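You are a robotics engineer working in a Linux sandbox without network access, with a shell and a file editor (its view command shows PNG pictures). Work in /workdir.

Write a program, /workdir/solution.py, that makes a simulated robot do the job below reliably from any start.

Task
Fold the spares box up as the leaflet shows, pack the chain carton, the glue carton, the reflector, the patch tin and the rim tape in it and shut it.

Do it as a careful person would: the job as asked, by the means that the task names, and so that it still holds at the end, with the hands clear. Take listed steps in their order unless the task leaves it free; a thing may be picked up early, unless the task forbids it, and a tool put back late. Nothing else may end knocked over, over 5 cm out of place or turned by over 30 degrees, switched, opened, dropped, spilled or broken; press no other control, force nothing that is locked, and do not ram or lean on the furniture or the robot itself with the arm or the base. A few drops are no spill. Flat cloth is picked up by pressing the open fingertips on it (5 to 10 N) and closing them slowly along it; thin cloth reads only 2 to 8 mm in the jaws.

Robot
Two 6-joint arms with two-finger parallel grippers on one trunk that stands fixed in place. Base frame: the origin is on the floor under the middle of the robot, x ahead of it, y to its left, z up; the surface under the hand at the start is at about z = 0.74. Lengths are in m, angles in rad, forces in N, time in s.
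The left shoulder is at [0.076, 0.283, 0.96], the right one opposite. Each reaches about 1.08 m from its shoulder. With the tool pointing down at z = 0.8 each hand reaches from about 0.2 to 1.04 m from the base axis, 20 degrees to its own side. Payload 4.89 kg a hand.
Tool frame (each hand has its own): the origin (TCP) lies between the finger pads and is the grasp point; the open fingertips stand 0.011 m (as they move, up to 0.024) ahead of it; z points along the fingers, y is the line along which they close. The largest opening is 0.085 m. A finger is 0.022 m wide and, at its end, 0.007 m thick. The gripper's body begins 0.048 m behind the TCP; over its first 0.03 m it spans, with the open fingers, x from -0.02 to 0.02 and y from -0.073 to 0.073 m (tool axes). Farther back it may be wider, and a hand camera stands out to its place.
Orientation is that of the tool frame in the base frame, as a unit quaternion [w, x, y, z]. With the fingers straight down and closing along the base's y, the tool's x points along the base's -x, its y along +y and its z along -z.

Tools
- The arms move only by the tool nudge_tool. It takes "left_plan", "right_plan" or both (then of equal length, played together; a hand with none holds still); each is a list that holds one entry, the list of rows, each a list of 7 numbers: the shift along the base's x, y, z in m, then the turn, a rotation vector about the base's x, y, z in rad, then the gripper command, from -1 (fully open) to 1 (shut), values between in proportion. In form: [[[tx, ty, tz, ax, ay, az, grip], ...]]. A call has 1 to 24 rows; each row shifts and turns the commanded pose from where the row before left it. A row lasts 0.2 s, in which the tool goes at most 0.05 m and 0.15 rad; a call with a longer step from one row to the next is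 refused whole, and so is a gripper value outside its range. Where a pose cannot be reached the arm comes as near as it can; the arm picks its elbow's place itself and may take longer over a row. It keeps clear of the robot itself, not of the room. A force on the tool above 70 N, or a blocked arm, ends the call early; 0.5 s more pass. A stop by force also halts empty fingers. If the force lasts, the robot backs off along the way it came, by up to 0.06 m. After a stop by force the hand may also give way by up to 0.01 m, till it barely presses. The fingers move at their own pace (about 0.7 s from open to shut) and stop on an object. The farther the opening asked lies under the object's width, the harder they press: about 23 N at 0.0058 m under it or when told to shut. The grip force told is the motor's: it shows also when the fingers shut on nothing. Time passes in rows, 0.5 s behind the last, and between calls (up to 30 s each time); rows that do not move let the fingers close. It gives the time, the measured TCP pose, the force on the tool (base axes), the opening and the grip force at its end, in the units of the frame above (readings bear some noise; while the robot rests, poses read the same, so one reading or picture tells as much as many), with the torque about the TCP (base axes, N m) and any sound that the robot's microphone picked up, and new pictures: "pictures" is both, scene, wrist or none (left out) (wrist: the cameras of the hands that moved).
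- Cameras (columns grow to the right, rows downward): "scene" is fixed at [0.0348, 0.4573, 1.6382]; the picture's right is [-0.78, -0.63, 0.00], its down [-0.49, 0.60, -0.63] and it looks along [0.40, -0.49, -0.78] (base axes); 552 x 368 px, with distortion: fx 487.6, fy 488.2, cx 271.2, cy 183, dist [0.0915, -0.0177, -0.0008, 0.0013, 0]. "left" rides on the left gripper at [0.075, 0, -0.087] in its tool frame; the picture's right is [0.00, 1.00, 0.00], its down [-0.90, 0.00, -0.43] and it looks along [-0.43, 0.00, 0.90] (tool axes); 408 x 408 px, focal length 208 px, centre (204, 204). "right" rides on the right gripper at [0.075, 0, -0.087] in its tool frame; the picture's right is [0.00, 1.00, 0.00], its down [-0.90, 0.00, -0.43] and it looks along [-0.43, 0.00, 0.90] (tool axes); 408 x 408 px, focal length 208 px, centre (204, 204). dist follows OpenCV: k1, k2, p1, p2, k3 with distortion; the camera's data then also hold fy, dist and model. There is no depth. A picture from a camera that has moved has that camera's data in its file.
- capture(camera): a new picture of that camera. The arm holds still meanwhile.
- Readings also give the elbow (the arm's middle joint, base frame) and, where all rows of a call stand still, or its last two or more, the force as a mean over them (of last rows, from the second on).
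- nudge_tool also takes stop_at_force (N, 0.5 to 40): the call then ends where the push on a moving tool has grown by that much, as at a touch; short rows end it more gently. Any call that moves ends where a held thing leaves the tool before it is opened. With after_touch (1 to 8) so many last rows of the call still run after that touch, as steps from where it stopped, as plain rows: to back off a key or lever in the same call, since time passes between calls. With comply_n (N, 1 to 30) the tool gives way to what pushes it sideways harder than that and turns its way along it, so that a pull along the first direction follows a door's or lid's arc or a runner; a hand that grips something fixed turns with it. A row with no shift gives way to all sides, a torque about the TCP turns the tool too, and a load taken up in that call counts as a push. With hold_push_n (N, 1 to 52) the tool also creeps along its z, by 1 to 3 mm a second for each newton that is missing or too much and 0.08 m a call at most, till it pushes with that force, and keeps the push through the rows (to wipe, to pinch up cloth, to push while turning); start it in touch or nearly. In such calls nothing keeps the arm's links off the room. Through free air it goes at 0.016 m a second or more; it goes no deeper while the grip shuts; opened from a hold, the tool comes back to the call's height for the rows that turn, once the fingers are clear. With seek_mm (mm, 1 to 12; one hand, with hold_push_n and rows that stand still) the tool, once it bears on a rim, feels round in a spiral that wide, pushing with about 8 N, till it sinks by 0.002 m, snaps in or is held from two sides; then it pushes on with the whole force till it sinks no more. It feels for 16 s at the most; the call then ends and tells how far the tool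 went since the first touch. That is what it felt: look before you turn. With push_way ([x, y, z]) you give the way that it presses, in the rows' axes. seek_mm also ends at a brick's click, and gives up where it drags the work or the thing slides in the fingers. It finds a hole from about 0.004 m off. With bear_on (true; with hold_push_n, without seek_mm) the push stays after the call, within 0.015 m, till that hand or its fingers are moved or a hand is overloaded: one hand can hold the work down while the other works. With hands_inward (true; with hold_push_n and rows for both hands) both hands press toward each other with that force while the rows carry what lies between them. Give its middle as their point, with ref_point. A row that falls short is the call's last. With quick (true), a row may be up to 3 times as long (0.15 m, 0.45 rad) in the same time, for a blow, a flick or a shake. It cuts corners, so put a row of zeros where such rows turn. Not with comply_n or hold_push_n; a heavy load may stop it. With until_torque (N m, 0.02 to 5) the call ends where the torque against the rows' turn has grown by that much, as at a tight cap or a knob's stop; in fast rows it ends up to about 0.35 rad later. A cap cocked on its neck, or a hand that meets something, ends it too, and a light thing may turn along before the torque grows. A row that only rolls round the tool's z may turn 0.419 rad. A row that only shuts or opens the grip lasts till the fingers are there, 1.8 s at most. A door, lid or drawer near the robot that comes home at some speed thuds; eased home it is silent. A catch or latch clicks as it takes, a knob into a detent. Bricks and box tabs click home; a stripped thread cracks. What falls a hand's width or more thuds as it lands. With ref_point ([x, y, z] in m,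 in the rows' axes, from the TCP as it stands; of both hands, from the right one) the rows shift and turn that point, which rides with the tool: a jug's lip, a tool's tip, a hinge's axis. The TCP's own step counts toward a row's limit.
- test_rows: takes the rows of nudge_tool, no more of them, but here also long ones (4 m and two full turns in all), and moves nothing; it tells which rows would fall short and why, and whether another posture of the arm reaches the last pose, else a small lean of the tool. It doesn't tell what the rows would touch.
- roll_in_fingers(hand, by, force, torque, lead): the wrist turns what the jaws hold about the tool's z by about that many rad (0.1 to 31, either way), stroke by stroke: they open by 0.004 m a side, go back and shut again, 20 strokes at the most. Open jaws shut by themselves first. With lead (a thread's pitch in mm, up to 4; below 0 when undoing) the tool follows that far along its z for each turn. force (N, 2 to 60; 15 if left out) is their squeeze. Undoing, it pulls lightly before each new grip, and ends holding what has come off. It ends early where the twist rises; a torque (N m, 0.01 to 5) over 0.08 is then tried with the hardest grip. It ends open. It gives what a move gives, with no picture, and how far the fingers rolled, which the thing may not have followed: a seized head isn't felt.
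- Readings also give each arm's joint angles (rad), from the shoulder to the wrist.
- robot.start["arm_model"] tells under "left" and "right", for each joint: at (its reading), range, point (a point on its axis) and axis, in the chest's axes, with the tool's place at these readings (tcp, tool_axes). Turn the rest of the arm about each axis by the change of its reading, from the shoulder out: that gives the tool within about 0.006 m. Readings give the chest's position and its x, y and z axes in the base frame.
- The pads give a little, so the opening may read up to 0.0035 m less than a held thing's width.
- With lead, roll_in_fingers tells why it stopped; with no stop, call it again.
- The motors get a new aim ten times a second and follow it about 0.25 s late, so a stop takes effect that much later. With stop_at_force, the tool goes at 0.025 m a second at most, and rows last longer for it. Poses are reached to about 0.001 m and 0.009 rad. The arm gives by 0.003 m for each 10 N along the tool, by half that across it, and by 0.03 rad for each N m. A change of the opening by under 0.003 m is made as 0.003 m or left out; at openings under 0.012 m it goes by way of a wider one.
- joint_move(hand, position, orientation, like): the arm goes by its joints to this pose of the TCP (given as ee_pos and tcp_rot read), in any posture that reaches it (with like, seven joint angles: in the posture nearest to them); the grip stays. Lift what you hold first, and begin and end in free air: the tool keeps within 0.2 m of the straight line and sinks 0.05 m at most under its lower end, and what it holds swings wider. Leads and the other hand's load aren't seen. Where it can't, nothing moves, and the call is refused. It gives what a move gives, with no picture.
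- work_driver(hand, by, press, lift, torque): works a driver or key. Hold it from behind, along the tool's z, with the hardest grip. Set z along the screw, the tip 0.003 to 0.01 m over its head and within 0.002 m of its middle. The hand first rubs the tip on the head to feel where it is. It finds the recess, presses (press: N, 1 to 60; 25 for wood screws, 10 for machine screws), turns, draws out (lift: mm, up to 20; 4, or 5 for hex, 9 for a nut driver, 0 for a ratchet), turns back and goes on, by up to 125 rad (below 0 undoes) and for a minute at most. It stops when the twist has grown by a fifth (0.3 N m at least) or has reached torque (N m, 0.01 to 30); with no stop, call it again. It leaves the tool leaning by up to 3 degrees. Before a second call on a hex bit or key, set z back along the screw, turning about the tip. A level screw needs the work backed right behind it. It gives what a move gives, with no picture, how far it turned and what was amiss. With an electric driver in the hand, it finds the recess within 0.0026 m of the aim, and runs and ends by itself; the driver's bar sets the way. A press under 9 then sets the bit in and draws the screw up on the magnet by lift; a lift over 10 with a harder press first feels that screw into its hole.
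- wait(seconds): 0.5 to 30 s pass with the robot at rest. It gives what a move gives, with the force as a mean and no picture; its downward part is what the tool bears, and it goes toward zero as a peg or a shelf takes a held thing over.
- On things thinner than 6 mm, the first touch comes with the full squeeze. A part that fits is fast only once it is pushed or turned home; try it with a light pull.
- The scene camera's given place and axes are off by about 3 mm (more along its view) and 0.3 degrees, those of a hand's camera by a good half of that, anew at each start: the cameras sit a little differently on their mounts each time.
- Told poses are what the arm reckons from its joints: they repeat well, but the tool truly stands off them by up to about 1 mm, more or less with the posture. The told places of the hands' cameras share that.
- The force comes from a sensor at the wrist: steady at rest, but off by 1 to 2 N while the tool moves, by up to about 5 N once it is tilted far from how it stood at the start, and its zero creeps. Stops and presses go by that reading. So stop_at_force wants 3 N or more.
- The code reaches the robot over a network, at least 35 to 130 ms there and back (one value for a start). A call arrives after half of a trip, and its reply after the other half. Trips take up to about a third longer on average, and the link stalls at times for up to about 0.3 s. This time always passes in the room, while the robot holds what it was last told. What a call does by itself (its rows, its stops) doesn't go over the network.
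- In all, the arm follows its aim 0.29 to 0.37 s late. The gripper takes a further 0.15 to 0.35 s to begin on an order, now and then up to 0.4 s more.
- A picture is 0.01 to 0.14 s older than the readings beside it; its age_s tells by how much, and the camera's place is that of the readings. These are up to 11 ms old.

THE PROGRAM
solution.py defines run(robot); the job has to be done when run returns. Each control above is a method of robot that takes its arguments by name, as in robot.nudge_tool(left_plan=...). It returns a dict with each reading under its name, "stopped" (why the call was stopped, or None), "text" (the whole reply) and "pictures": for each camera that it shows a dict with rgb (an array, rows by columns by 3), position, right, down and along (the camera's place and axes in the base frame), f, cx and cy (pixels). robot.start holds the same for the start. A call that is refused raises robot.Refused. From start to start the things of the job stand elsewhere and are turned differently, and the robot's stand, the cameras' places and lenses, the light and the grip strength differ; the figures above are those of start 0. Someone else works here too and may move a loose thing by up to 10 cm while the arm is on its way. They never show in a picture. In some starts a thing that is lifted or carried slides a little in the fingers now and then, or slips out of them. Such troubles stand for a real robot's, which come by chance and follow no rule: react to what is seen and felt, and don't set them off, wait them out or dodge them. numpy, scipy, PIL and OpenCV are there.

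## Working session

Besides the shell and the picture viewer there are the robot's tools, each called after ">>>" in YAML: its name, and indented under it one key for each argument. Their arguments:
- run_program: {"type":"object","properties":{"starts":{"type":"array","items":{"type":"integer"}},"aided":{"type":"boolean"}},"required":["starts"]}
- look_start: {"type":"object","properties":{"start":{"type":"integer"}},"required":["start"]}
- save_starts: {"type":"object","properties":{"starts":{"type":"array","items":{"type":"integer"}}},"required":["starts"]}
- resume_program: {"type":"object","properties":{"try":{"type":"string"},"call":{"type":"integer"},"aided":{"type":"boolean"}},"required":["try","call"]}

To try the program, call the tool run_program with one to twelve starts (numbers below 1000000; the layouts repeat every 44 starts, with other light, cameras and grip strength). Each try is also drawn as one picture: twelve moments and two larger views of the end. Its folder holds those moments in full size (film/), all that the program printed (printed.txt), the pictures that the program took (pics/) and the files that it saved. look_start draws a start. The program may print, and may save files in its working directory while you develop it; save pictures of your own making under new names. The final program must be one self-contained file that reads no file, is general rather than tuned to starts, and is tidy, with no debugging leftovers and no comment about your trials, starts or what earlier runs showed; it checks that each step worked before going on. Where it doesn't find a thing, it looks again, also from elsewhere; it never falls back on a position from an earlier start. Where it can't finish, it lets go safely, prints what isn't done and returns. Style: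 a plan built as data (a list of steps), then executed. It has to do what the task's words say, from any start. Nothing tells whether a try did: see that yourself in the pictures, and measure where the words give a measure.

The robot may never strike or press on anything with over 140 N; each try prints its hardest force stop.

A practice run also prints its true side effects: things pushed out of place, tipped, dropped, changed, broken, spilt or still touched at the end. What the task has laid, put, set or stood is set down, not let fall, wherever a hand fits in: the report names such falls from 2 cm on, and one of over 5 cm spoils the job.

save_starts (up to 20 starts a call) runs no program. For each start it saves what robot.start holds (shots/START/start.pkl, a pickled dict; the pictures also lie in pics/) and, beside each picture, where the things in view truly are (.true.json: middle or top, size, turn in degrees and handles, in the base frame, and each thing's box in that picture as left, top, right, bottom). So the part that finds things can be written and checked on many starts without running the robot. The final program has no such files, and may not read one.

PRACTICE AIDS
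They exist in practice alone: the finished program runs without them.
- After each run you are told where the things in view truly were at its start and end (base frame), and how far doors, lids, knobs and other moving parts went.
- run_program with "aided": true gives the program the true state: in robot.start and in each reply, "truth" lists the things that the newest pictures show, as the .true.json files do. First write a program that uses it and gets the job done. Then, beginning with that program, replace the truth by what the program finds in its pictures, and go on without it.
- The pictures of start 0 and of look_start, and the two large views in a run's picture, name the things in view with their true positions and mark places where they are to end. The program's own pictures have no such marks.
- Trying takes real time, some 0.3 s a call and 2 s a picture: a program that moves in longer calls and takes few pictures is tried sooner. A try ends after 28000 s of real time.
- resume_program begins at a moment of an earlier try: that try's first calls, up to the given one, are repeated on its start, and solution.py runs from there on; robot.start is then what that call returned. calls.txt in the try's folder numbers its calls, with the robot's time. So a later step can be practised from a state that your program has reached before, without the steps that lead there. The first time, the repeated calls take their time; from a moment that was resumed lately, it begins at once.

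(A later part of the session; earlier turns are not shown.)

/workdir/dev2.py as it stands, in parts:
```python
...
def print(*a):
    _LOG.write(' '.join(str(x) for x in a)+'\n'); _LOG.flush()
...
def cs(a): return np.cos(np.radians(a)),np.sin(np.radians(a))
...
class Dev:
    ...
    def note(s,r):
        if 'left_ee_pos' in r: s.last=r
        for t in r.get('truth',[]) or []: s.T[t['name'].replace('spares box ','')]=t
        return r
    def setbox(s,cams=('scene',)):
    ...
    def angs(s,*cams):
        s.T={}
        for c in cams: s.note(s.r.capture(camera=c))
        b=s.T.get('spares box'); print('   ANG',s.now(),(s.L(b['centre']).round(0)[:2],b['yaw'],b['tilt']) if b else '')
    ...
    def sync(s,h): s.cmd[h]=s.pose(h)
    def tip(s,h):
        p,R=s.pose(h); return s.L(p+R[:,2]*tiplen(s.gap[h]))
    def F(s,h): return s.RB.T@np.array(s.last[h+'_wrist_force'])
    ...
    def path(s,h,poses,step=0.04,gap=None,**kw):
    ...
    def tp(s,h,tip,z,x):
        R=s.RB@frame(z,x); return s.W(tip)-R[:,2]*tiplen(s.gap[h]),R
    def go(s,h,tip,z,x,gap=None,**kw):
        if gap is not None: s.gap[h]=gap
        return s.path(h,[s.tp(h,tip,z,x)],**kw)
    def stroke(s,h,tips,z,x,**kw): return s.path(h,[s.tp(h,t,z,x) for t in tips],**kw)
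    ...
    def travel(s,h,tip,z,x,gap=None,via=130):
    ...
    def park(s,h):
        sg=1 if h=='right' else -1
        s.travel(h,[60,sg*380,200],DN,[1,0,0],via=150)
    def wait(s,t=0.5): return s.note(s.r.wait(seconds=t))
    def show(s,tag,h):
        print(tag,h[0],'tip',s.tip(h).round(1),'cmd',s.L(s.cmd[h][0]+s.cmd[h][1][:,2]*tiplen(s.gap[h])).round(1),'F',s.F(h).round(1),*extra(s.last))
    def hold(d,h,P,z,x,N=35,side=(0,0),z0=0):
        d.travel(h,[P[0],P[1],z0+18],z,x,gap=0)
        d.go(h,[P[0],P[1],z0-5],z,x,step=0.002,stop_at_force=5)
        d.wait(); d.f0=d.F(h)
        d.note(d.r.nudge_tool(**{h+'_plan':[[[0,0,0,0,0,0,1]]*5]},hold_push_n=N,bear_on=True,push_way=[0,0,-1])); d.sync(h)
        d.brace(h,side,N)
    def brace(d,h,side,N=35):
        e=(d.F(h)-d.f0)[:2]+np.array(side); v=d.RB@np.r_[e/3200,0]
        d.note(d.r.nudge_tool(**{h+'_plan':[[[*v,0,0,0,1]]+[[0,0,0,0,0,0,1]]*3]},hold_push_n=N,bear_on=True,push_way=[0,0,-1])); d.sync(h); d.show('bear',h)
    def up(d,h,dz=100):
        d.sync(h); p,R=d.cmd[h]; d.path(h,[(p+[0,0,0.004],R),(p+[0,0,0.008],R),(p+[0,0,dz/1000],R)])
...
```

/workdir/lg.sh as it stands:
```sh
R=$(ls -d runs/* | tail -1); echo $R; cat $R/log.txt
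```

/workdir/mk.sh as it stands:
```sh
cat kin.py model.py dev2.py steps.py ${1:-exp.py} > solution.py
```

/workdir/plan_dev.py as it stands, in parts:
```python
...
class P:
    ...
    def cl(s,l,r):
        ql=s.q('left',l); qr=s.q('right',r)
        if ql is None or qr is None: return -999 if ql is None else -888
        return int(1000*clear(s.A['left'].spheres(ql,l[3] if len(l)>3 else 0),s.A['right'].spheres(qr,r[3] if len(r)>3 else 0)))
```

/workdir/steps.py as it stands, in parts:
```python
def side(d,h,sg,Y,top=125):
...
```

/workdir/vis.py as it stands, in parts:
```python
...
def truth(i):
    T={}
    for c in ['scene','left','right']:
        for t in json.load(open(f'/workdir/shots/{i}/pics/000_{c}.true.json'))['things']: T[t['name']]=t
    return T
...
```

```bash
cd /workdir; cat kin.py; cat plan_dev.py; cat vis.py; cat montage.py; ls runs; ls shots/31 shots/31/pics; cat shots/31/pics/*scene*.true.json | head -120
```

```text
import numpy as np
from scipy.spatial.transform import Rotation as Rot
def _rot(a,t):
    K=np.array([[0,-a[2],a[1]],[a[2],0,-a[0]],[-a[1],a[0],0]])
    return np.eye(3)+np.sin(t)*K+(1-np.cos(t))*K@K
def line(a,b,r,n):
    a,b=np.array(a,float),np.array(b,float)
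    return [[*(a+(b-a)*t),r] for t in np.linspace(0,1,n)]
def hand_spheres(gap):
    g=gap/2; s=[]
    tip=0.0237-0.011*(gap/0.085)**2
    for e in(-1,1):
        for x in(-0.005,0.005): s+=line([x,e*(g+0.005),tip-0.006],[x,e*(g+0.006),tip-0.034],0.0065,4)
        s+=line([0,e*(g+0.017),tip-0.048],[0,e*(0.052+g*0.25),-0.068-g*0.3],0.018,4)
    s+=line([0,0,-0.085],[0,0,-0.142],0.043,3)
    s+=[[0.08,0,-0.1,0.028],[0.05,0,-0.115,0.015]]+line([-0.042,0,-0.095],[-0.042,0,-0.13],0.024,2)
    return np.array(s)
class Arm:
    J=[0,1,3,4,5,6]
    def __init__(s,start,hand):
        m=start['arm_model'][hand]; c=np.array(start['chest position'])
        s.q0=np.array(m['at'])[s.J]; s.lim=np.array(m['range'])[s.J]
        s.pt=np.array(m['point'])[s.J]+c; s.ax=np.array(m['axis'])[s.J]; s.ax/=np.linalg.norm(s.ax,axis=1)[:,None]
        s.p0=np.array(m['tcp'])+c; u,_,v=np.linalg.svd(np.array(m['tool_axes']).T); s.R0=u@v
        p=s.pt; n=p[0]-p[1]; n/=np.linalg.norm(n); lat=lambda a,b:a+n*((b-a)@n)
        z=np.array([0,0,1.])
        s.links=[line(p[0]-z*0.15,p[0],0.065,3)+line(p[0],p[1],0.065,3),
                 line(p[1],lat(p[2],p[1]),0.058,8),
                 line(lat(p[2],p[1]),p[2],0.06,3)+line(p[2],p[3],0.043,9),
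                 line(p[3]+n*0.02,p[4],0.043,4),
                 line(p[4]-(p[5]-p[4])*0.2,p[4]+(s.p0-p[4])@s.ax[4]*s.ax[4],0.043,4)]
        w=p[4]+(s.p0-p[4])@s.ax[4]*s.ax[4]
        s.links[4]+=line(w+(w-p[5])*0.2,p[5],0.043,4)
        s.links=[np.array(l) for l in s.links]
    def chain(s,q):
        R=np.eye(3); t=np.zeros(3); out=[]
        for i in range(6):
            Q=_rot(s.ax[i],q[i]-s.q0[i]); t=t+R@(s.pt[i]-Q@s.pt[i]); R=R@Q; out.append((R,t))
        return out
    def fk(s,q):
        R,t=s.chain(q)[-1]; return R@s.p0+t,R@s.R0
    def ik(s,p,R,q,it=40):
        q=np.array(q,float)
        for _ in range(it):
            ch=s.chain(q); pe=ch[-1][0]@s.p0+ch[-1][1]; Re=ch[-1][0]@s.R0
            e=np.r_[p-pe,0.3*Rot.from_matrix(R@Re.T).as_rotvec()]
            if np.linalg.norm(e)<2e-4: return q
            J=np.zeros((6,6))
            for i,(Ri,ti) in enumerate(ch):
                a=Ri@s.ax[i]; J[:3,i]=np.cross(a,pe-Ri@s.pt[i]-ti); J[3:,i]=0.3*a
            dq=np.linalg.solve(J.T@J+1e-4*np.eye(6),J.T@e); m=np.abs(dq).max()
            q=np.clip(q+dq*min(1,0.4/m),s.lim[:,0],s.lim[:,1])
        return None
    def spheres(s,q,gap=0.0):
        ch=s.chain(q); out=[]
        for (R,t),l in zip(ch,s.links): out.append(np.c_[l[:,:3]@R.T+t,l[:,3]])
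        p,R=ch[-1][0]@s.p0+ch[-1][1],ch[-1][0]@s.R0; h=hand_spheres(gap)
        out.append(np.c_[h[:,:3]@R.T+p,h[:,3]])
        return out
def clear(a,b):
    a=np.vstack(a); b=np.vstack(b)
    return (np.linalg.norm(a[:,None,:3]-b[None,:,:3],axis=2)-a[:,None,3]-b[None,:,3]).min()
from kin import *; from vis import *
exec(open('dev.py').read().split('class Dev')[0].replace('def print','def _p').replace("open('log.txt','w')","None"))
class P:
    def __init__(s,i,B=None,yaw=None):
        S=start(i); s.A={h:Arm(S,h) for h in('left','right')}; t=truth(i)['spares box']
        s.B=np.array((B or t['centre'][:2])+[0.74]); s.RB=Rz(np.radians(t['yaw'] if yaw is None else yaw))
    def tp(s,tip,z,x):
        R=s.RB@frame(z,x); return s.B+s.RB@np.array(tip)/1000-R[:,2]*0.024,R
    def q(s,h,c):
        A=s.A[h]; p,R=s.tp(*c[:3]); p0,R0=A.fk(A.q0); q=A.q0
        w=Rot.from_matrix(R@R0.T).as_rotvec()
        for t in (0.33,0.66,1):
            q=A.ik(p0+(p-p0)*t,rv(w*t)@R0,q)
            if q is None: return None
        return q
    def cl(s,l,r):
        ql=s.q('left',l); qr=s.q('right',r)
        if ql is None or qr is None: return -999 if ql is None else -888
        return int(1000*clear(s.A['left'].spheres(ql,l[3] if len(l)>3 else 0),s.A['right'].spheres(qr,r[3] if len(r)>3 else 0)))
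import numpy as np, cv2, pickle, json
def project(cam,P):
    P=np.asarray(P,float); d=P-np.array(cam['position'])
    x=d@np.array(cam['right']); y=d@np.array(cam['down']); z=d@np.array(cam['along'])
    zz=np.where(z>1e-3,z,np.nan); x=x/zz; y=y/zz
    if cam.get('dist') is not None:
        k1,k2,p1,p2,k3=cam['dist']; r2=x*x+y*y; r2=np.where(r2>1.2,np.nan,r2); g=1+r2*(k1+r2*(k2+r2*k3))
        x,y=x*g+2*p1*x*y+p2*(r2+2*x*x),y*g+p1*(r2+2*y*y)+2*p2*x*y
    return np.stack([cam['cx']+cam['f']*x,cam['cy']+cam.get('fy',cam['f'])*y],-1)
def ortho(cam,origin,ex,ey,nx,ny):
    i,j=np.meshgrid(np.arange(nx),np.arange(ny))
    P=np.array(origin)+i[...,None]*np.array(ex)+j[...,None]*np.array(ey)
    uv=np.nan_to_num(project(cam,P)-0.5,nan=-10).astype(np.float32)
    return cv2.remap(np.asarray(cam['rgb']),uv[...,0],uv[...,1],cv2.INTER_LINEAR)
def start(i): return pickle.load(open(f'/workdir/shots/{i}/start.pkl','rb'))
def truth(i):
    T={}
    for c in ['scene','left','right']:
        for t in json.load(open(f'/workdir/shots/{i}/pics/000_{c}.true.json'))['things']: T[t['name']]=t
    return T
def loadpic(f):
    from PIL import Image
    c=json.load(open(f.replace('.png','.json'))); c['rgb']=np.array(Image.open(f).convert('RGB')); return c
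import sys
from PIL import Image, ImageDraw
def montage(files,out,cols,scale=1.0,labels=None):
    ims=[Image.open(f).convert('RGB') if isinstance(f,str) else Image.fromarray(f) for f in files]
    ims=[i.resize((int(i.width*scale),int(i.height*scale)),Image.LANCZOS) for i in ims]
    w=max(i.width for i in ims);h=max(i.height for i in ims)
    rows=(len(ims)+cols-1)//cols
    M=Image.new('RGB',(w*cols,h*rows))
    d=ImageDraw.Draw(M)
    for k,i in enumerate(ims):
        M.paste(i,((k%cols)*w,(k//cols)*h))
        lab=labels[k] if labels else (files[k].split('/')[-1] if isinstance(files[k],str) else str(k))
        d.text(((k%cols)*w+3,(k//cols)*h+3),str(lab),fill=(255,255,0))
    M.save(out)
if __name__=='__main__':
    montage(sys.argv[4:],sys.argv[1],int(sys.argv[2]),float(sys.argv[3]))
004_start13
005_start13
006_start13
007_start13
008_start13
009_start13
010_start13
011_start13
012_start14
013_start13
014_start31
015_start31
016_start31
017_start31
shots/31:
pics
start.pkl

shots/31/pics:
000_left.json
000_left.png
000_left.true.json
000_right.json
000_right.png
000_right.true.json
000_scene.json
000_scene.png
000_scene.true.json
{"time_s": 0.0, "things": [{"name": "spares box", "centre": [0.499, -0.082, 0.741], "size": [0.203, 0.183, 0.003], "yaw": -175.0, "tilt": 0, "foot_top_z": [0.74, 0.743], "box": [183, 144, 308, 239]}, {"name": "chain carton", "centre": [0.712, 0.32, 0.76], "size": [0.09, 0.046, 0.022], "yaw": -58.0, "tilt": 0, "foot_top_z": [0.749, 0.771], "box": [201, 51, 238, 73]}, {"name": "spares box inside", "top": [0.499, -0.084, 0.743], "size": [0.176, 0.146], "yaw": -175.0}, {"name": "glue carton", "centre": [0.652, 0.283, 0.759], "size": [0.086, 0.026, 0.02], "yaw": -65.0, "tilt": 0, "foot_top_z": [0.749, 0.769], "box": [193, 67, 226, 87]}, {"name":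 "reflector", "centre": [0.574, 0.293, 0.758], "size": [0.064, 0.036, 0.018], "yaw": -56.0, "tilt": 0, "foot_top_z": [0.749, 0.767], "box": [169, 79, 196, 95]}, {"name": "patch tin", "centre": [0.6, 0.208, 0.758], "size": [0.052, 0.052, 0.019], "yaw": -51.0, "tilt": 0, "foot_top_z": [0.749, 0.768], "box": [198, 89, 219, 108]}, {"name": "rim tape", "centre": [0.511, 0.245, 0.757], "size": [0.05, 0.05, 0.017], "yaw": -61.0, "tilt": 0, "foot_top_z": [0.749, 0.766], "box": [161, 96, 182, 114]}, {"name": "spares box left side", "centre": [0.627, -0.072, 0.741], "moves": "turns", "axis": [0.08, -1.0, 0.0], "pivot": [0.6, -0.074, 0.741], "now": 0.0, "shut_open": [90.0, 0.0], "box": [254, 134, 324, 185]}, {"name": "spares board", "centre": [0.613, 0.266, 0.744], "size": [0.16, 0.29, 0.009], "yaw": -61.0, "tilt": 0, "foot_top_z": [0.74, 0.749], "box": [146, 52, 250, 133]}, {"name": "spares box back wall", "centre": [0.509, -0.2, 0.741], "moves": "turns", "axis": [-1.0, -0.08, 0.0], "pivot": [0.507, -0.173, 0.741], "now": -0.0, "shut_open": [90.0, 0.0], "box": [239, 186, 327, 257]}, {"name": "spares box left back ear", "centre": [0.636, -0.189, 0.741], "handles": [[0.628, -0.212, 0.741]], "moves": "turns", "axis": [-1.0, -0.08, 0.0], "pivot": [0.635, -0.16, 0.741], "now": 0.0, "shut_open": [90.0, 0.0], "box": [309, 173, 340, 201]}, {"name": "spares box front wall", "centre": [0.49, 0.036, 0.741], "moves": "turns", "axis": [1.0, 0.08, 0.0], "pivot": [0.492, 0.009, 0.741], "now": -0.0, "shut_open": [90.0, 0.0], "box": [169, 133, 252, 189]}, {"name": "spares box left front ear", "centre": [0.618, 0.045, 0.741], "handles": [[0.605, 0.067, 0.741]], "moves": "turns", "axis": [1.0, 0.08, 0.0], "pivot": [0.621, 0.016, 0.741], "now": -0.0, "shut_open": [90.0, 0.0], "box": [238, 125, 269, 144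]}, {"name": "box leaflet", "centre": [0.825, -0.149, 0.873], "size": [0.42, 0.193, 0.265], "yaw": -84.0, "tilt": 0, "foot_top_z": [0.74, 1.005], "box": [280, -9, 512, 211]}, {"name": "spares box wall top", "centre": [0.487, 0.066, 0.741], "moves": "turns", "axis": [1.0, 0.08, 0.0], "pivot": [0.488, 0.062, 0.741], "now": -0.0, "shut_open": [90.0, 0.0], "box": [169, 133, 236, 175]}, {"name": "spares box right side", "centre": [0.372, -0.092, 0.741], "moves": "turns", "axis": [-0.08, 1.0, 0.0], "pivot": [0.398, -0.09, 0.741], "now": 0.0, "shut_open": [90.0, 0.0], "box": [164, 189, 238, 254]}]}
```

```bash
cd /workdir; ls runs/017_start31 runs/017_start31/pics runs/017_start31/film; cat runs/017_start31/log.txt; cat runs/017_start31/calls.txt | tail -20; ls tmp
```

```text
runs/017_start31:
calls.txt
film
film.png
log.txt
pics
printed.txt
solution.py

runs/017_start31/film:
00_0s.png
01_13s.png
02_26s.png
03_43s.png
04_56s.png
05_75s.png
06_87s.png
07_111s.png
08_125s.png
09_152s.png
10_171s.png
11_185s.png

runs/017_start31/pics:
000_left.json
000_left.png
000_right.json
000_right.png
000_scene.json
000_scene.png
001_scene.json
001_scene.png
007_left.json
007_left.png
011_left.json
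011_left.png
016_left.json
016_left.png
021_left.json
021_left.png
028_right.json
028_right.png
033_right.json
033_right.png
038_right.json
038_right.png
043_right.json
043_right.png
047_right.json
047_right.png
076_right.json
076_right.png
078_right.json
078_right.png
096_right.json
096_right.png
098_right.json
098_right.png
105_right.json
105_right.png
108_right.json
108_right.png
110_right.json
110_right.png
116_right.json
116_right.png
118_right.json
118_right.png
121_right.json
121_right.png
130_scene.json
130_scene.png
BOX [ 0.4992 -0.082 ] -175.4 tilt 0 {}
bear l tip [ -0.2 -45.4   9.1] cmd [ -0.2 -45.4   9.1] F [ 3.6 -2.  36. ]
bear l tip [ -0.2 -45.4   9. ] cmd [ -0.2 -45.4   9. ] F [-2.6  0.5 35.5]
edge r tip [167.1   9.9  -1.4] cmd [161.4  10.   -1. ] F [15.1  0.5  3.4]
arc r tip [156.3  10.3  29.9] cmd [151.2  10.   30.5] F [14.8  0.4  3.7]
top r tip [92.4  9.5 35.1] cmd [91.9 10.  35.1] F [ 2.8 -0.   0.5]
   ANG {'rs': 122.7} (array([-1.,  0.]), -175.0, 0)
   ANG {'rs': 71.9} (array([-1.,  0.]), -175.0, 0)
bear l tip [ -0.1 -45.6   9.1] cmd [ -0.1 -45.6   9.1] F [ 3.3 -2.5 35.9]
edge r tip [-165.2   10.1    1.4] cmd [-161.4   10.     0.5] F [-13.   -0.   -0.8]
arc r tip [-148.7    9.6   31.8] cmd [-149.2   10.    32. ] F [-0.8  0.7 -0.7]
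top r tip [-90.5  10.1  36.4] cmd [-90.   10.   35.1] F [-3.8  1.1 -0.5]
   ANG {'ls': 123.0, 'rs': 71.9} (array([ 0., -0.]), -176.0, 0)
   ANG {'ls': 72.1, 'rs': 71.9} (array([ 0., -0.]), -176.0, 0)
bear l tip [  0.3 -45.3   8.8] cmd [  0.3 -45.3   8.8] F [ 1.  -0.1 36. ]
ear90 r tip [ 68.4 100.9  19.3] cmd [ 68.7 100.8  20. ] F [ 0.6  1.8 -0.8]
   ANG {'rbe': 94.0, 'rs': 86.6, 'ls': 72.1} (array([ 0., -0.]), -176.0, 0)
eartop r tip [79.9 66.6 19.6] cmd [80.6 66.5 20. ] F [-1.7  1.1 -1.6]
   ANG {'rbe': 148.3, 'rs': 65.0, 'ls': 72.1} (array([ 0., -0.]), -176.0, 0)
   ANG {'rbe': 76.8, 'ls': 72.1, 'rs': 66.0} (array([ 0., -0.]), -176.0, 0)
ear90 r tip [-69.2 101.5  19.7] cmd [-68.7 100.8  20. ] F [-1.1  2.1  0. ]
   ANG {'lbe': 93.7, 'ls': 86.9, 'rs': 66.0} (array([ 0., -0.]), -176.0, 0)
eartop r tip [-80.5  66.9  19.9] cmd [-80.6  66.5  20. ] F [-0.   0.8 -0.5]
   ANG {'lbe': 151.1, 'ls': 63.7, 'rs': 66.0} (array([ 0., -0.]), -176.0, 0)
   ANG {'lbe': 78.3, 'rs': 66.0, 'ls': 65.7} (array([ 0., -0.]), -176.0, 0)
   ANG {'rbe': 76.7} (array([ 1., -1.]), -176.0, 0)
86 151.8 s capture
87 155.8 s nudge_tool
88 155.9 s capture
89 156.9 s nudge_tool
90 159.5 s nudge_tool
91 160.7 s nudge_tool
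92 164.5 s nudge_tool
93 164.6 s capture
94 167.3 s nudge_tool
95 167.5 s capture
96 171.4 s nudge_tool
97 171.6 s capture
98 172.7 s nudge_tool
99 175.5 s nudge_tool
100 176.4 s nudge_tool
101 178.2 s nudge_tool
102 179.4 s nudge_tool
103 183.6 s nudge_tool
104 184.5 s nudge_tool
105 184.7 s capture
m.png
m2.png
stitch.npy
```

View /workdir/shots/31/pics/000_scene.png

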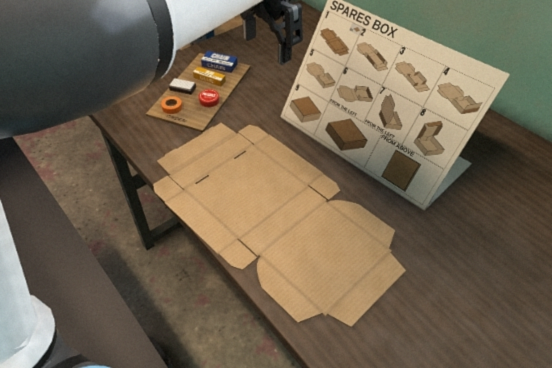

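View /workdir/runs/017_start31/film.png

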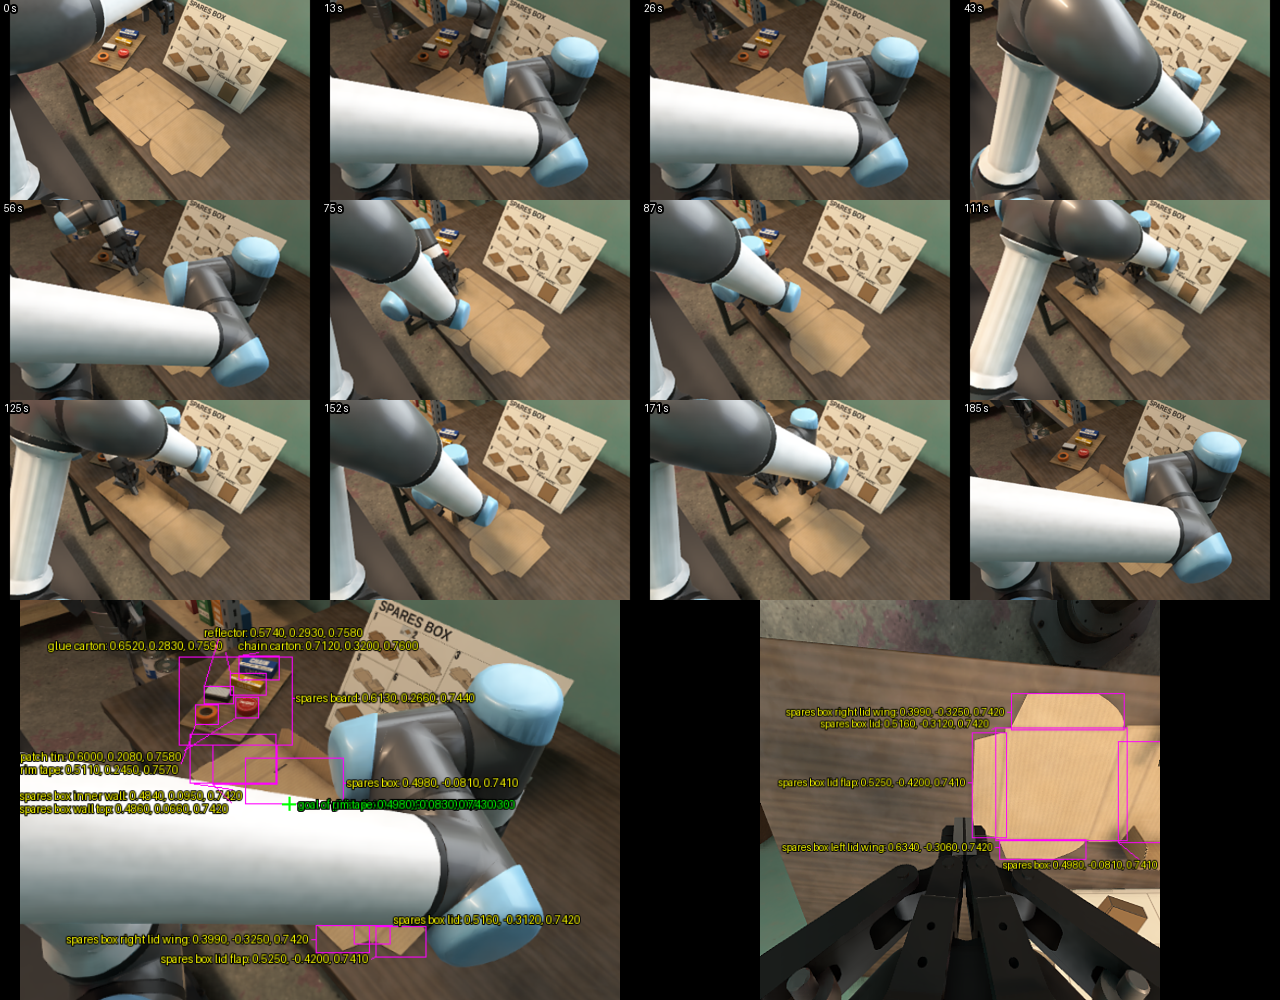

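```bash
cd /workdir
cat > tmp/c1.py <<'E'
import sys; sys.path.insert(0,'.')
from plan_dev import *
DN=[0,0,-1]
res={}
for i in range(44):
    p=P(i); row=[]
    for Y in (0,20):
      row.append(min(p.cl(([sg*x,-y,22],DN,[0,-1,0],g),([0,Y,3],[0,-0.8,-1],[0,-1,0])) for sg in(1,-1) for x,y,g in[(103,61,0.064),(96,61,0.01)]))
    row.append(min(p.cl(([0,-45,3],[0,0.8,-1],[0,1,0]),([sg*x,y,22],DN,[0,1,0],g)) for sg in(1,-1) for x,y,g in[(103,61,0.064),(96,61,0.01)]))
    for Y in(-70,-50): row.append(p.cl(([0,Y,40],DN,[0,-1,0]),([0,10,3],[0,-0.8,-1],[0,-1,0])))
    print(i,row,end=' | ')
E
python3 tmp/c1.py
cat > tmp/c2.py <<'E'
import sys; sys.path.insert(0,'.')
from vis import *
for i in range(44):
    T=truth(i); b=T['spares box']; yaw=np.radians(b['yaw']); R=np.array([[np.cos(yaw),-np.sin(yaw)],[np.sin(yaw),np.cos(yaw)]])
    def gap(name,pts,d):
        if name not in T: return None
        o=T[name]; y=np.radians(o['yaw']); Q=np.array([[np.cos(y),-np.sin(y)],[np.sin(y),np.cos(y)]]); out=[]
        for p in pts:
            for s in range(0,200,2):
                w=np.array(b['centre'][:2])+R@(np.array(p)+s*np.array(d))/1000
                if (np.abs(Q.T@(w-o['centre'][:2]))<np.array(o['size'][:2])/2).all(): break
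            out.append(s)
        return out
    print(i,gap('spares board',[(x,-203) for x in(-85,0,85)],(0,-1)),gap('box leaflet',[(-155,y) for y in(-120,10,120,240)],(-1,0)),end=' | ')
E
echo; python3 tmp/c2.py
```

```text
0 [45, 58, 72, 1, -17] | 1 [45, 58, 72, 1, -17] | 2 [45, 58, 72, 1, -17] | 3 [45, 58, 72, 1, -17] | 4 [45, 58, 72, 1, -17] | 5 [45, 58, 72, 1, -17] | 6 [45, 58, 72, 1, -17] | 7 [45, 58, 72, 1, -17] | 8 [45, 58, 72, 1, -17] | 9 [45, 58, 72, 1, -17] | 10 [45, 58, 72, 1, -17] | 11 [45, 58, 72, 1, -17] | 12 [45, 58, 72, 1, -17] | 13 [45, 58, 72, 1, -17] | 14 [45, 58, 72, 1, -17] | 15 [45, 58, 72, 1, -17] | 16 [45, 58, 72, 1, -17] | 17 [45, 58, 72, 1, -17] | 18 [45, 58, 72, 1, -17] | 19 [-999, -999, 72, 1, -999] | 20 [45, 58, 72, 1, -17] | 21 [45, 58, 72, 1, -17] | 22 [45, 58, 72, 1, -17] | 23 [45, 58, 72, 1, -17] | 24 [45, 58, 72, 1, -17] | 25 [45, 58, 72, 1, -17] | 26 [45, 58, 72, 1, -17] | 27 [45, 58, 72, 1, -17] | 28 [45, 58, 72, 1, -17] | 29 [45, 58, 72, 1, -17] | 30 [45, 58, 72, 1, -17] | 31 [45, 58, 72, 1, -17] | 32 [45, 58, 72, 1, -17] | 33 [45, 58, 72, 1, -17] | 34 [45, 49, -888, 1, -17] | 35 [45, 58, 72, 1, -17] | 36 [45, 58, 72, 1, -17] | 37 [45, 56, -888, 1, -17] | 38 [45, 58, 72, 1, -17] | 39 [45, 58, 72, 1, -17] | 40 [45, 58, 72, 1, -17] | 41 [45, 58, 72, 1, -17] | 42 [45, 58, 72, 1, -17] | 43 [45, 58, 72, 1, -17] | 
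0 [198, 198, 198] [198, 26, 14, 0] | 1 [94, 198, 198] [198, 88, 58, 26] | 2 [198, 116, 84] [20, 90, 198, 198] | 3 [198, 198, 186] [12, 90, 198, 198] | 4 [114, 198, 198] [78, 52, 30, 8] | 5 [164, 198, 198] [198, 100, 74, 46] | 6 [198, 42, 44] [16, 62, 100, 198] | 7 [44, 198, 198] [90, 88, 86, 84] | 8 [198, 198, 198] [88, 64, 42, 18] | 9 [148, 198, 198] [198, 126, 136, 146] | 10 [42, 80, 118] [10, 44, 74, 198] | 11 [26, 198, 198] [198, 68, 38, 6] | 12 [198, 80, 72] [14, 32, 46, 198] | 13 [10, 198, 198] [198, 104, 94, 84] | 14 [76, 50, 24] [10, 16, 22, 28] | 15 None [30, 30, 30, 30] | 16 [94, 80, 64] [38, 48, 58, 198] | 17 [150, 198, 198] [104, 92, 82, 198] | 18 [10, 36, 62] None | 19 [198, 78, 84] None | 20 [198, 198, 78] [50, 138, 198, 198] | 21 [32, 198, 198] [110, 102, 96, 90] | 22 [198, 198, 92] [0, 24, 198, 198] | 23 [130, 144, 158] [18, 70, 198, 198] | 24 [144, 150, 198] [22, 56, 82, 198] | 25 [118, 198, 198] [64, 106, 198, 198] | 26 [82, 102, 198] [26, 24, 22, 198] | 27 [198, 40, 68] [24, 60, 88, 198] | 28 [18, 184, 198] [38, 36, 34, 32] | 29 [112, 66, 134] [38, 70, 98, 198] | 30 None [48, 60, 68, 80] | 31 [20, 102, 198] [198, 66, 68, 70] | 32 [116, 198, 198] [78, 54, 32, 198] | 33 [90, 86, 198] [38, 94, 140, 198] | 34 [198, 198, 198] [112, 84, 60, 34] | 35 [16, 24, 198] None | 36 [108, 18, 30] [12, 36, 56, 198] | 37 [56, 198, 198] [106, 110, 198, 198] | 38 [56, 70, 198] [88, 84, 80, 198] | 39 [42, 50, 198] [38, 34, 32, 30] | 40 [198, 48, 72] None | 41 [124, 78, 136] [18, 38, 56, 198] | 42 [48, 16, 198] [198, 22, 18, 14] | 43 [198, 122, 58] [48, 78, 102, 198] | 
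```

```bash
cd /workdir; cat > exp.py <<'E'
def main(robot,d):
    d.setbox()
    d.park('left')
    h='right'
    d.travel(h,[0,60,20],DN,[1,0,0],gap=0.085)
    d.go(h,[0,60,-5],DN,[1,0,0],step=0.002,stop_at_force=4); d.show('touch',h); d.angs(h)
    def drag(dx,dy,a,n,N):
        v=d.RB@np.array([dx,dy,0])/1000/n
        d.note(robot.nudge_tool(right_plan=[[[0,0,0,0,0,0,-1]]*3+[[*v,0,0,np.radians(a)/n,-1]]*n],hold_push_n=N)); d.show('drag',h); d.angs(h,'scene')
    drag(0,50,0,10,8)
    drag(0,50,0,10,20)
    drag(0,0,15,10,20)
    drag(20,20,-15,10,10)
    drag(0,40,-35,20,15)
    d.up(h); d.angs('scene',h)
E
sh mk.sh
```

```text
(no output)
```

>>> run_program:
  starts: [31]
  aided: true

```text
start 31: the program ran to its end; ended at 32 s after 25 calls; force stops 0; side effects: none; picture: runs/018_start31/film.png
truly, at the start (base frame, m): spares box middle [0.499, -0.082, 0.741], turned -175.0 degrees; chain carton middle [0.712, 0.32, 0.76], turned -58.0 degrees; spares box inside top [0.499, -0.084, 0.743], turned -175.0 degrees; glue carton middle [0.652, 0.283, 0.759], turned -65.0 degrees; reflector middle [0.574, 0.293, 0.758], turned -56.0 degrees; patch tin middle [0.6, 0.208, 0.758], turned -51.0 degrees; rim tape middle [0.511, 0.245, 0.757], turned -61.0 degrees; spares box left side middle [0.627, -0.072, 0.741], turned to 0.0 degrees (shut 90.0, open 0.0); spares board middle [0.613, 0.266, 0.744], turned -61.0 degrees; spares box back wall middle [0.509, -0.2, 0.741], turned to -0.0 degrees (shut 90.0, open 0.0); spares box left back ear middle [0.636, -0.189, 0.741], turned to 0.0 degrees (shut 90.0, open 0.0); spares box front wall middle [0.49, 0.036, 0.741], turned to -0.0 degrees (shut 90.0, open 0.0); spares box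 left front ear middle [0.618, 0.045, 0.741], turned to -0.0 degrees (shut 90.0, open 0.0); box leaflet middle [0.825, -0.149, 0.873], turned -84.0 degrees; spares box wall top middle [0.487, 0.066, 0.741], turned to -0.0 degrees (shut 90.0, open 0.0); spares box right side middle [0.372, -0.092, 0.741], turned to 0.0 degrees (shut 90.0, open 0.0)
truly, at the end (base frame, m): spares box middle [0.526, -0.175, 0.742], turned 176.0 degrees; chain carton middle [0.712, 0.32, 0.76], turned -58.0 degrees; spares box inside top [0.526, -0.177, 0.743], turned 176.0 degrees; glue carton middle [0.652, 0.283, 0.759], turned -65.0 degrees; reflector middle [0.574, 0.293, 0.758], turned -56.0 degrees; patch tin middle [0.6, 0.208, 0.758], turned -51.0 degrees; rim tape middle [0.511, 0.245, 0.757], turned -61.0 degrees; spares box back wall middle [0.518, -0.293, 0.742], turned to 0.0 degrees (shut 90.0, open 0.0); spares box lid middle [0.51, -0.406, 0.742], turned to -0.0 degrees (shut 90.0, open 0.0); spares box right back ear middle [0.39, -0.284, 0.742], turned to 0.2 degrees (shut 90.0, open 0.0); spares box right lid wing middle [0.393, -0.401, 0.742], turned to 0.3 degrees (shut 90.0, open 0.0); spares box left back ear middle [0.646, -0.301, 0.742], turned to 0.2 degrees (shut 90.0, open 0.0); spares box right side middle [0.398, -0.166, 0.742], turned to 0.3 degrees (shut 90.0, open 0.0); spares box left lid wing middle [0.628, -0.417, 0.742], turned to 0.2 degrees (shut 90.0, open 0.0); spares box left side middle [0.654, -0.184, 0.742], turned to 0.3 degrees (shut 90.0, open 0.0); spares box lid flap middle [0.503, -0.514, 0.742], turned to 0.0 degrees (shut 90.0, open 0.0)
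truly, parts that move: spares box left side turns from 90 (shut) to 0 (open) degrees: 0 at the start, 0 to 0.3 on the way, 0.3 at the end; spares box back wall turns from 90 (shut) to 0 (open) degrees: -0 at the start, -0 to -0 on the way, 0 at the end; spares box left back ear turns from 90 (shut) to 0 (open) degrees: 0 at the start, 0 to 0.2 on the way, 0.2 at the end; spares box front wall turns from 90 (shut) to 0 (open) degrees: -0 at the start, -0 to 0.2 on the way, -0 at the end; spares box left front ear turns from 90 (shut) to 0 (open) degrees: -0 at the start, -0 to -0 on the way, -0 at the end; spares box wall top turns from 90 (shut) to 0 (open) degrees: -0 at the start, -0 to -0 on the way, -0 at the end; spares box right side turns from 90 (shut) to 0 (open) degrees: 0 at the start, 0 to 0.3 on the way, 0.3 at the end; spares box inner wall turns from 90 (shut) to 0 (open) degrees: -0 at the start, -0 to -0 on the way, -0 at the end
```

```bash
cd /workdir; sh lg.sh
```

```text
runs/018_start31
BOX [ 0.4992 -0.082 ] -175.4 tilt 0 {}
touch r tip [-0.3 59.8  0.8] cmd [-0.  59.9  0.8] F [-1.1  0.6  0.6]
   ANG {} (array([ 0., -0.]), -175.0, 0)
drag r tip [ -0.5 108.2   0.5] cmd [-0.  59.9  0.8] F [ 0.2 -2.5  7.8]
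   ANG {} (array([-0., 29.]), -175.0, 0)
drag r tip [ -1.7 156.8  -0.7] cmd [-0.  59.9  0.8] F [ 0.6 -8.1 18.3]
   ANG {} (array([-2., 55.]), -175.0, 0)
drag r tip [ -2.2 158.9  -1.7] cmd [-0.  59.9  0.8] F [-0.5 -3.2 18.4]
   ANG {} (array([-1., 56.]), -174.0, 0)
drag r tip [ 17.1 179.3   0.1] cmd [-0.  59.9  0.8] F [-4.1 -3.8 11.4]
   ANG {} (array([ 4., 65.]), -176.0, 0)
drag r tip [ 18.  219.3  -0.8] cmd [-0.  59.9  0.8] F [ 0.9 -5.2 11.8]
   ANG {} (array([-19.,  95.]), 176.0, 0)
STOP stopped in row 4 (right hand): the held thing left the tool; the commanded pose is now the measured one
   ANG {} (array([-19.,  95.]), 176.0, 0)
```

```bash
cd /workdir
cat >> steps.py <<'E'
def ear2(d,h,sg,sy,end=0.009,r=40,z=20,hold=1):
    xt=[0,sy,0]
    P=lambda x,y,zz=z:[sg*x,sy*y,zz]
    d.travel(h,P(134,126),DN,xt,gap=0,via=90)
    d.stroke(h,[P(120,126),P(108,128),P(96,128),P(86,126)],DN,xt,step=0.008)
    d.go(h,P(98,126),DN,xt,gap=0.030); d.go(h,P(110,126),DN,xt,gap=0.066); d.wait()
    def C(a):
        c,s=cs(a); return P(101.4-r*s+1.5*c+33,88.3+r*c+1.5*s+11)
    d.stroke(h,[P(98,118),P(94,110)]+[C(a) for a in np.linspace(90,135,6)],DN,xt,step=0.008); d.show('ear135',h); d.angs(h)
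    for g in(0.048,0.032,0.02,end):
        y=88.3-np.sqrt(r*r-min(g*1000-4.5,28)**2)+11
        d.go(h,P(103.5-g*500,y),DN,xt,gap=g,step=0.004)
    d.wait(hold); d.show('pinch',h); d.angs(h); print(d.last[h+'_finger_gap'])
    d.go(h,P(99,y),DN,xt,gap=0.03); d.go(h,P(102,y),DN,xt,gap=0.05);d.go(h,P(102,y,85),DN,xt); d.angs(h)
E
cat > exp.py <<'E'
def main(robot,d):
    d.setbox()
    d.park('right')
    d.hold('left',[0,-45],[0,0.8,-1],[0,1,0])
    for sg in(1,-1): side(d,'right',sg,10,top=128)
    d.brace('left',(0,0))
    ear2(d,'right',1,1); ear2(d,'right',-1,1,end=0.0,hold=3)
    d.park('right'); d.up('left'); d.park('left'); d.setbox(('scene','left','right'))
    d.hold('right',[0,0],[0,-0.8,-1],[0,-1,0])
    ear2(d,'left',1,-1,end=0.012); ear2(d,'left',-1,-1,end=0.012)
    d.travel('left',[0,-150,200],DN,[0,-1,0]); d.angs('left','right','scene')
E
sh mk.sh
```

```text
(no output)
```

>>> run_program:
  starts: [31]
  aided: true

```text
start 31: the program ran to its end; ended at 243 s after 136 calls; force stops 0; side effects: spares box is still touched; picture: runs/019_start31/film.png
truly, at the start (base frame, m): spares box middle [0.499, -0.082, 0.741], turned -175.0 degrees; chain carton middle [0.712, 0.32, 0.76], turned -58.0 degrees; spares box inside top [0.499, -0.084, 0.743], turned -175.0 degrees; glue carton middle [0.652, 0.283, 0.759], turned -65.0 degrees; reflector middle [0.574, 0.293, 0.758], turned -56.0 degrees; patch tin middle [0.6, 0.208, 0.758], turned -51.0 degrees; rim tape middle [0.511, 0.245, 0.757], turned -61.0 degrees; spares box left side middle [0.627, -0.072, 0.741], turned to 0.0 degrees (shut 90.0, open 0.0); spares board middle [0.613, 0.266, 0.744], turned -61.0 degrees; spares box back wall middle [0.509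, -0.2, 0.741], turned to -0.0 degrees (shut 90.0, open 0.0); spares box left back ear middle [0.636, -0.189, 0.741], turned to 0.0 degrees (shut 90.0, open 0.0); spares box front wall middle [0.49, 0.036, 0.741], turned to -0.0 degrees (shut 90.0, open 0.0); spares box left front ear middle [0.618, 0.045, 0.741], turned to -0.0 degrees (shut 90.0, open 0.0); box leaflet middle [0.825, -0.149, 0.873], turned -84.0 degrees; spares box wall top middle [0.487, 0.066, 0.741], turned to -0.0 degrees (shut 90.0, open 0.0); spares box right side middle [0.372, -0.092, 0.741], turned to 0.0 degrees (shut 90.0, open 0.0)
truly, at the end (base frame, m): spares box middle [0.5, -0.081, 0.741], turned -175.0 degrees; spares box inside top [0.5, -0.083, 0.743], turned -175.0 degrees; glue carton middle [0.652, 0.283, 0.759], turned -65.0 degrees; patch tin middle [0.6, 0.208, 0.758], turned -51.0 degrees; rim tape middle [0.511, 0.245, 0.757], turned -61.0 degrees; spares box back wall middle [0.51, -0.199, 0.741], turned to 0.1 degrees (shut 90.0, open 0.0); spares box left back ear middle [0.591, -0.156, 0.777], turned to 100.7 degrees (shut 90.0, open 0.0); spares box right back ear middle [0.423, -0.173, 0.777], turned to 96.8 degrees (shut 90.0, open 0.0); spares box left side middle [0.611, -0.072, 0.766], turned to 69.0 degrees (shut 90.0, open 0.0); spares box right side middle [0.389, -0.091, 0.766], turned to 67.3 degrees (shut 90.0, open 0.0); spares box right front ear middle [0.408, -0.004, 0.777], turned to 95.9 degrees (shut 90.0, open 0.0); spares box left front ear middle [0.576, 0.012, 0.777], turned to 94.1 degrees (shut 90.0, open 0.0); spares box front wall middle [0.49, 0.037, 0.742], turned to 0.0 degrees (shut 90.0, open 0.0); spares box wall top middle [0.487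, 0.066, 0.742], turned to -0.0 degrees (shut 90.0, open 0.0); spares box inner wall middle [0.485, 0.096, 0.742], turned to -0.0 degrees (shut 90.0, open 0.0); spares box lid middle [0.52, -0.312, 0.742], turned to -0.1 degrees (shut 90.0, open 0.0)
truly, parts that move: spares box left side turns from 90 (shut) to 0 (open) degrees: 0 at the start, 0 to 126.2 on the way, 69 at the end; spares box back wall turns from 90 (shut) to 0 (open) degrees: -0 at the start, -0 to 0.1 on the way, 0.1 at the end; spares box left back ear turns from 90 (shut) to 0 (open) degrees: 0 at the start, 0 to 172 on the way, 100.7 at the end; spares box front wall turns from 90 (shut) to 0 (open) degrees: -0 at the start, -0 to -0 on the way, 0 at the end; spares box left front ear turns from 90 (shut) to 0 (open) degrees: -0 at the start, -0 to 168.8 on the way, 94.1 at the end; spares box wall top turns from 90 (shut) to 0 (open) degrees: -0 at the start, -0 to -0 on the way, -0 at the end; spares box right side turns from 90 (shut) to 0 (open) degrees: 0 at the start, 0 to 123.8 on the way, 67.3 at the end; spares box lid flap turns from 90 (shut) to 0 (open) degrees: 0 at the start, 0 to 0 on the way, 0 at the end
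```

```bash
cd /workdir; sh lg.sh
```

```text
runs/019_start31
BOX [ 0.4992 -0.082 ] -175.4 tilt 0 {}
bear l tip [ -0.3 -44.6   8.8] cmd [ -0.3 -44.6   8.8] F [ 4.4 -2.  36.5]
bear l tip [ -0.3 -44.7   8.8] cmd [ -0.3 -44.7   8.8] F [-1.7  1.2 35.2]
edge r tip [167.1   9.7  -2.4] cmd [161.4  10.   -1.7] F [12.3 -1.9  2.2]
arc r tip [157.2  10.5  28.7] cmd [151.1  10.   29.8] F [15.2  0.9  2.2]
top r tip [91.5 10.  33.8] cmd [90.2 10.  33.9] F [ 2.7 -0.   1.6]
   ANG {'rs': 123.8} (array([-1.,  0.]), -175.0, 0)
   ANG {'rs': 72.7} (array([-1.,  0.]), -175.0, 0)
bear l tip [ -0.6 -45.1   8.8] cmd [ -0.6 -45.1   8.8] F [ 4.3 -1.8 36.2]
edge r tip [-165.8   10.4    1.1] cmd [-161.4   10.     0.3] F [-13.   -0.7  -0.5]
arc r tip [-149.9   10.5   32.4] cmd [-149.8   10.    31.8] F [-0.4  0.5  0.3]
top r tip [-89.5  10.8  35.1] cmd [-88.8  10.   33.9] F [-3.6  1.1  0.4]
   ANG {'ls': 126.2, 'rs': 72.6} (array([ 0., -0.]), -175.0, 0)
   ANG {'ls': 74.1, 'rs': 72.6} (array([ 0., -0.]), -175.0, 0)
bear l tip [ -0.2 -45.    8.8] cmd [ -0.2 -45.    8.8] F [ 1.5  0.3 35.8]
ear135 r tip [104.9  72.8  20.3] cmd [105.1  72.1  20. ] F [-0.7  1.  -0.5]
   ANG {'rbe': 129.1, 'rs': 74.3, 'ls': 74.1} (array([ 0., -0.]), -175.0, 0)
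pinch r tip [98.9 59.8 20. ] cmd [99.  59.6 20. ] F [-0.   1.  -0.3]
   ANG {'rbe': 170.7, 'rs': 88.2, 'ls': 74.1} (array([ 0., -0.]), -175.0, 0)
0.0095
   ANG {'rbe': 97.3, 'rs': 67.5, 'ls': 74.1} (array([ 0., -0.]), -175.0, 0)
ear135 r tip [-104.6   71.8   19.7] cmd [-105.1   72.1   20. ] F [-0.4  0.1 -0.5]
   ANG {'lbe': 130.5, 'ls': 76.5, 'rs': 67.5} (array([ 0., -0.]), -175.0, 0)
pinch r tip [-100.4   61.    21.1] cmd [-103.5   59.6   20. ] F [6.8 6.6 5.1]
   ANG {'lbe': 172.0, 'ls': 88.5, 'rs': 67.5} (array([-1., -1.]), -175.0, 0)
0.0079
   ANG {'lbe': 101.0, 'ls': 69.2, 'rs': 67.5} (array([-1., -1.]), -175.0, 0)
BOX [ 0.4999 -0.0811] -175.1 tilt 0 {}
bear r tip [0.2 0.4 9.3] cmd [0.2 0.4 9.3] F [ 1.2  2.3 35.1]
ear135 l tip [104.3 -71.8  20.7] cmd [105.1 -72.1  20. ] F [-0.8 -0.2  0.2]
   ANG {'rfe': 129.7, 'rs': 74.3, 'lbe': 100.8, 'ls': 69.2} (array([-0., -0.]), -175.0, 0)
pinch l tip [ 97.  -59.3  20.3] cmd [ 97.5 -60.   20. ] F [ 0.9 -0.9  0.7]
   ANG {'rfe': 168.5, 'rs': 89.3, 'lbe': 100.8, 'ls': 69.2} (array([-0., -0.]), -175.0, 0)
0.0112
   ANG {'rfe': 95.9, 'rs': 67.3, 'lbe': 100.8, 'rbe': 96.8, 'ls': 69.2} (array([-0., -0.]), -175.0, 0)
ear135 l tip [-105.1  -73.    19.7] cmd [-105.1  -72.1   20. ] F [-0.1  0.1  0.6]
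   ANG {'lfe': 129.5, 'ls': 76.6, 'lbe': 100.7} (array([-0., -0.]), -175.0, 0)
pinch l tip [-98.  -60.9  20.4] cmd [-97.5 -60.   20. ] F [-2.4 -1.7  1.3]
   ANG {'lfe': 168.7, 'ls': 90.6, 'lbe': 100.7, 'rbe': 96.8, 'rs': 67.3} (array([-0., -0.]), -175.0, 0)
0.0108
   ANG {'lfe': 94.5, 'ls': 69.0, 'lbe': 100.7, 'rbe': 96.8, 'rs': 67.3, 'rfe': 95.9} (array([-0., -0.]), -175.0, 0)
   ANG {'lbe': 100.7, 'rbe': 96.8, 'ls': 69.0, 'rs': 67.3, 'rfe': 95.9, 'lfe': 94.1} (array([-0., -0.]), -175.0, 0)
```

```bash
cd /workdir
cat >> steps.py <<'E'
def press_edge(d,h,P,o,z,x,N):
    d.wait(); f0=d.F(h); e=3.
    for k in range(8):
        d.go(h,P+o*e,z,x,step=0.002); f=(d.F(h)-f0)@o
        if abs(f-N)<1.2: break
        e-=np.clip((N-f)/3.2,-2,2)
    print('edge',round(e,1),round(f,1),k); return e
def lean(a): return [0,np.sin(np.radians(a)),-np.cos(np.radians(a))]
def front_up(d,h,X=0):
    xt=[0,-1,0]; L=111.5; o=np.array([0,-1.,0])
    P=lambda r,z:np.array([X,-91.5-r-11,z])
    d.travel(h,P(L+7,5),DN,xt,gap=0)
    r=d.go(h,P(L+7,-1.5),DN,xt,step=0.001,stop_at_force=3); z=d.tip(h)[2]+(0.5 if r['stopped'] else 0); d.sync(h)
    d.go(h,P(L+7,z),DN,xt)
    e=press_edge(d,h,P(L,z),o,DN,xt,7.5)
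    A=lambda a,r:P(e+r*cs(a)[0],z+r*cs(a)[1])
    d.stroke(h,[A(a,L) for a in np.linspace(0,30,16)],DN,xt); d.show('arc30',h); d.angs(h)
    d.stroke(h,[A(a,L-(a-30)/10) for a in np.linspace(33,91,16)],DN,xt); d.show('arc90',h); d.angs(h)
    d.stroke(h,[A(a,L-8) for a in np.linspace(85,30,10)],DN,xt); d.angs(h)
def edge(a,b,l=52):
    k=np.array([-91.5,1.5])+53*np.array([-cs(a)[0],cs(a)[1]])+6.7*np.array([-cs(a+b/2)[0],cs(a+b/2)[1]])
    return k+l*np.array([-cs(a+b)[0],cs(a+b)[1]])
def buckle(d,h,a0,X=0):
    xt=[0,-1,0]
    def pose(a,b,la,pre):
        y,z=edge(a,b); return d.tp(h,np.array([X,y,z])+np.array(lean(la))*pre,lean(la),xt)
    y,z=edge(a0,0,72); d.travel(h,[X,y,z],lean(40),xt,via=60)
    d.path(h,[pose(a0,0,40,-3)]); d.path(h,[pose(a0,0,40,2)],step=0.002); d.show('on',h); d.angs(h)
    for seq in [[(a0+5,0,38,2),(a0+10,0,35,2),(a0+15,0,32,2),(a0+20,0,30,2.5)],[(66,10,28,3),(64,20,26,3),(62,30,25,3)],[(61,45,24,2),(60,60,22,2)],[(60,75,20,1),(62,90,20,1)],[(68,95,15,1),(75,100,10,1)],[(80,105,10,1),(83,115,10,1)]]:
        d.path(h,[pose(*s) for s in seq],step=0.004); d.show(str(seq[-1]),h); d.angs(h)
    d.path(h,[pose(*s) for s in [(70,100,15,0),(55,80,20,0),(45,50,25,-10)]],step=0.008); d.angs(h)
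E
cat > exp.py <<'E'
def main(robot,d):
    d.setbox(('scene','left','right'))
    d.up('right',30)
    d.hold('right',[0,60],[0,-0.8,-1],[0,-1,0])
    front_up(d,'left')
    buckle(d,'left',d.T['front wall']['now'])
E
sh mk.sh
```

```text
(no output)
```

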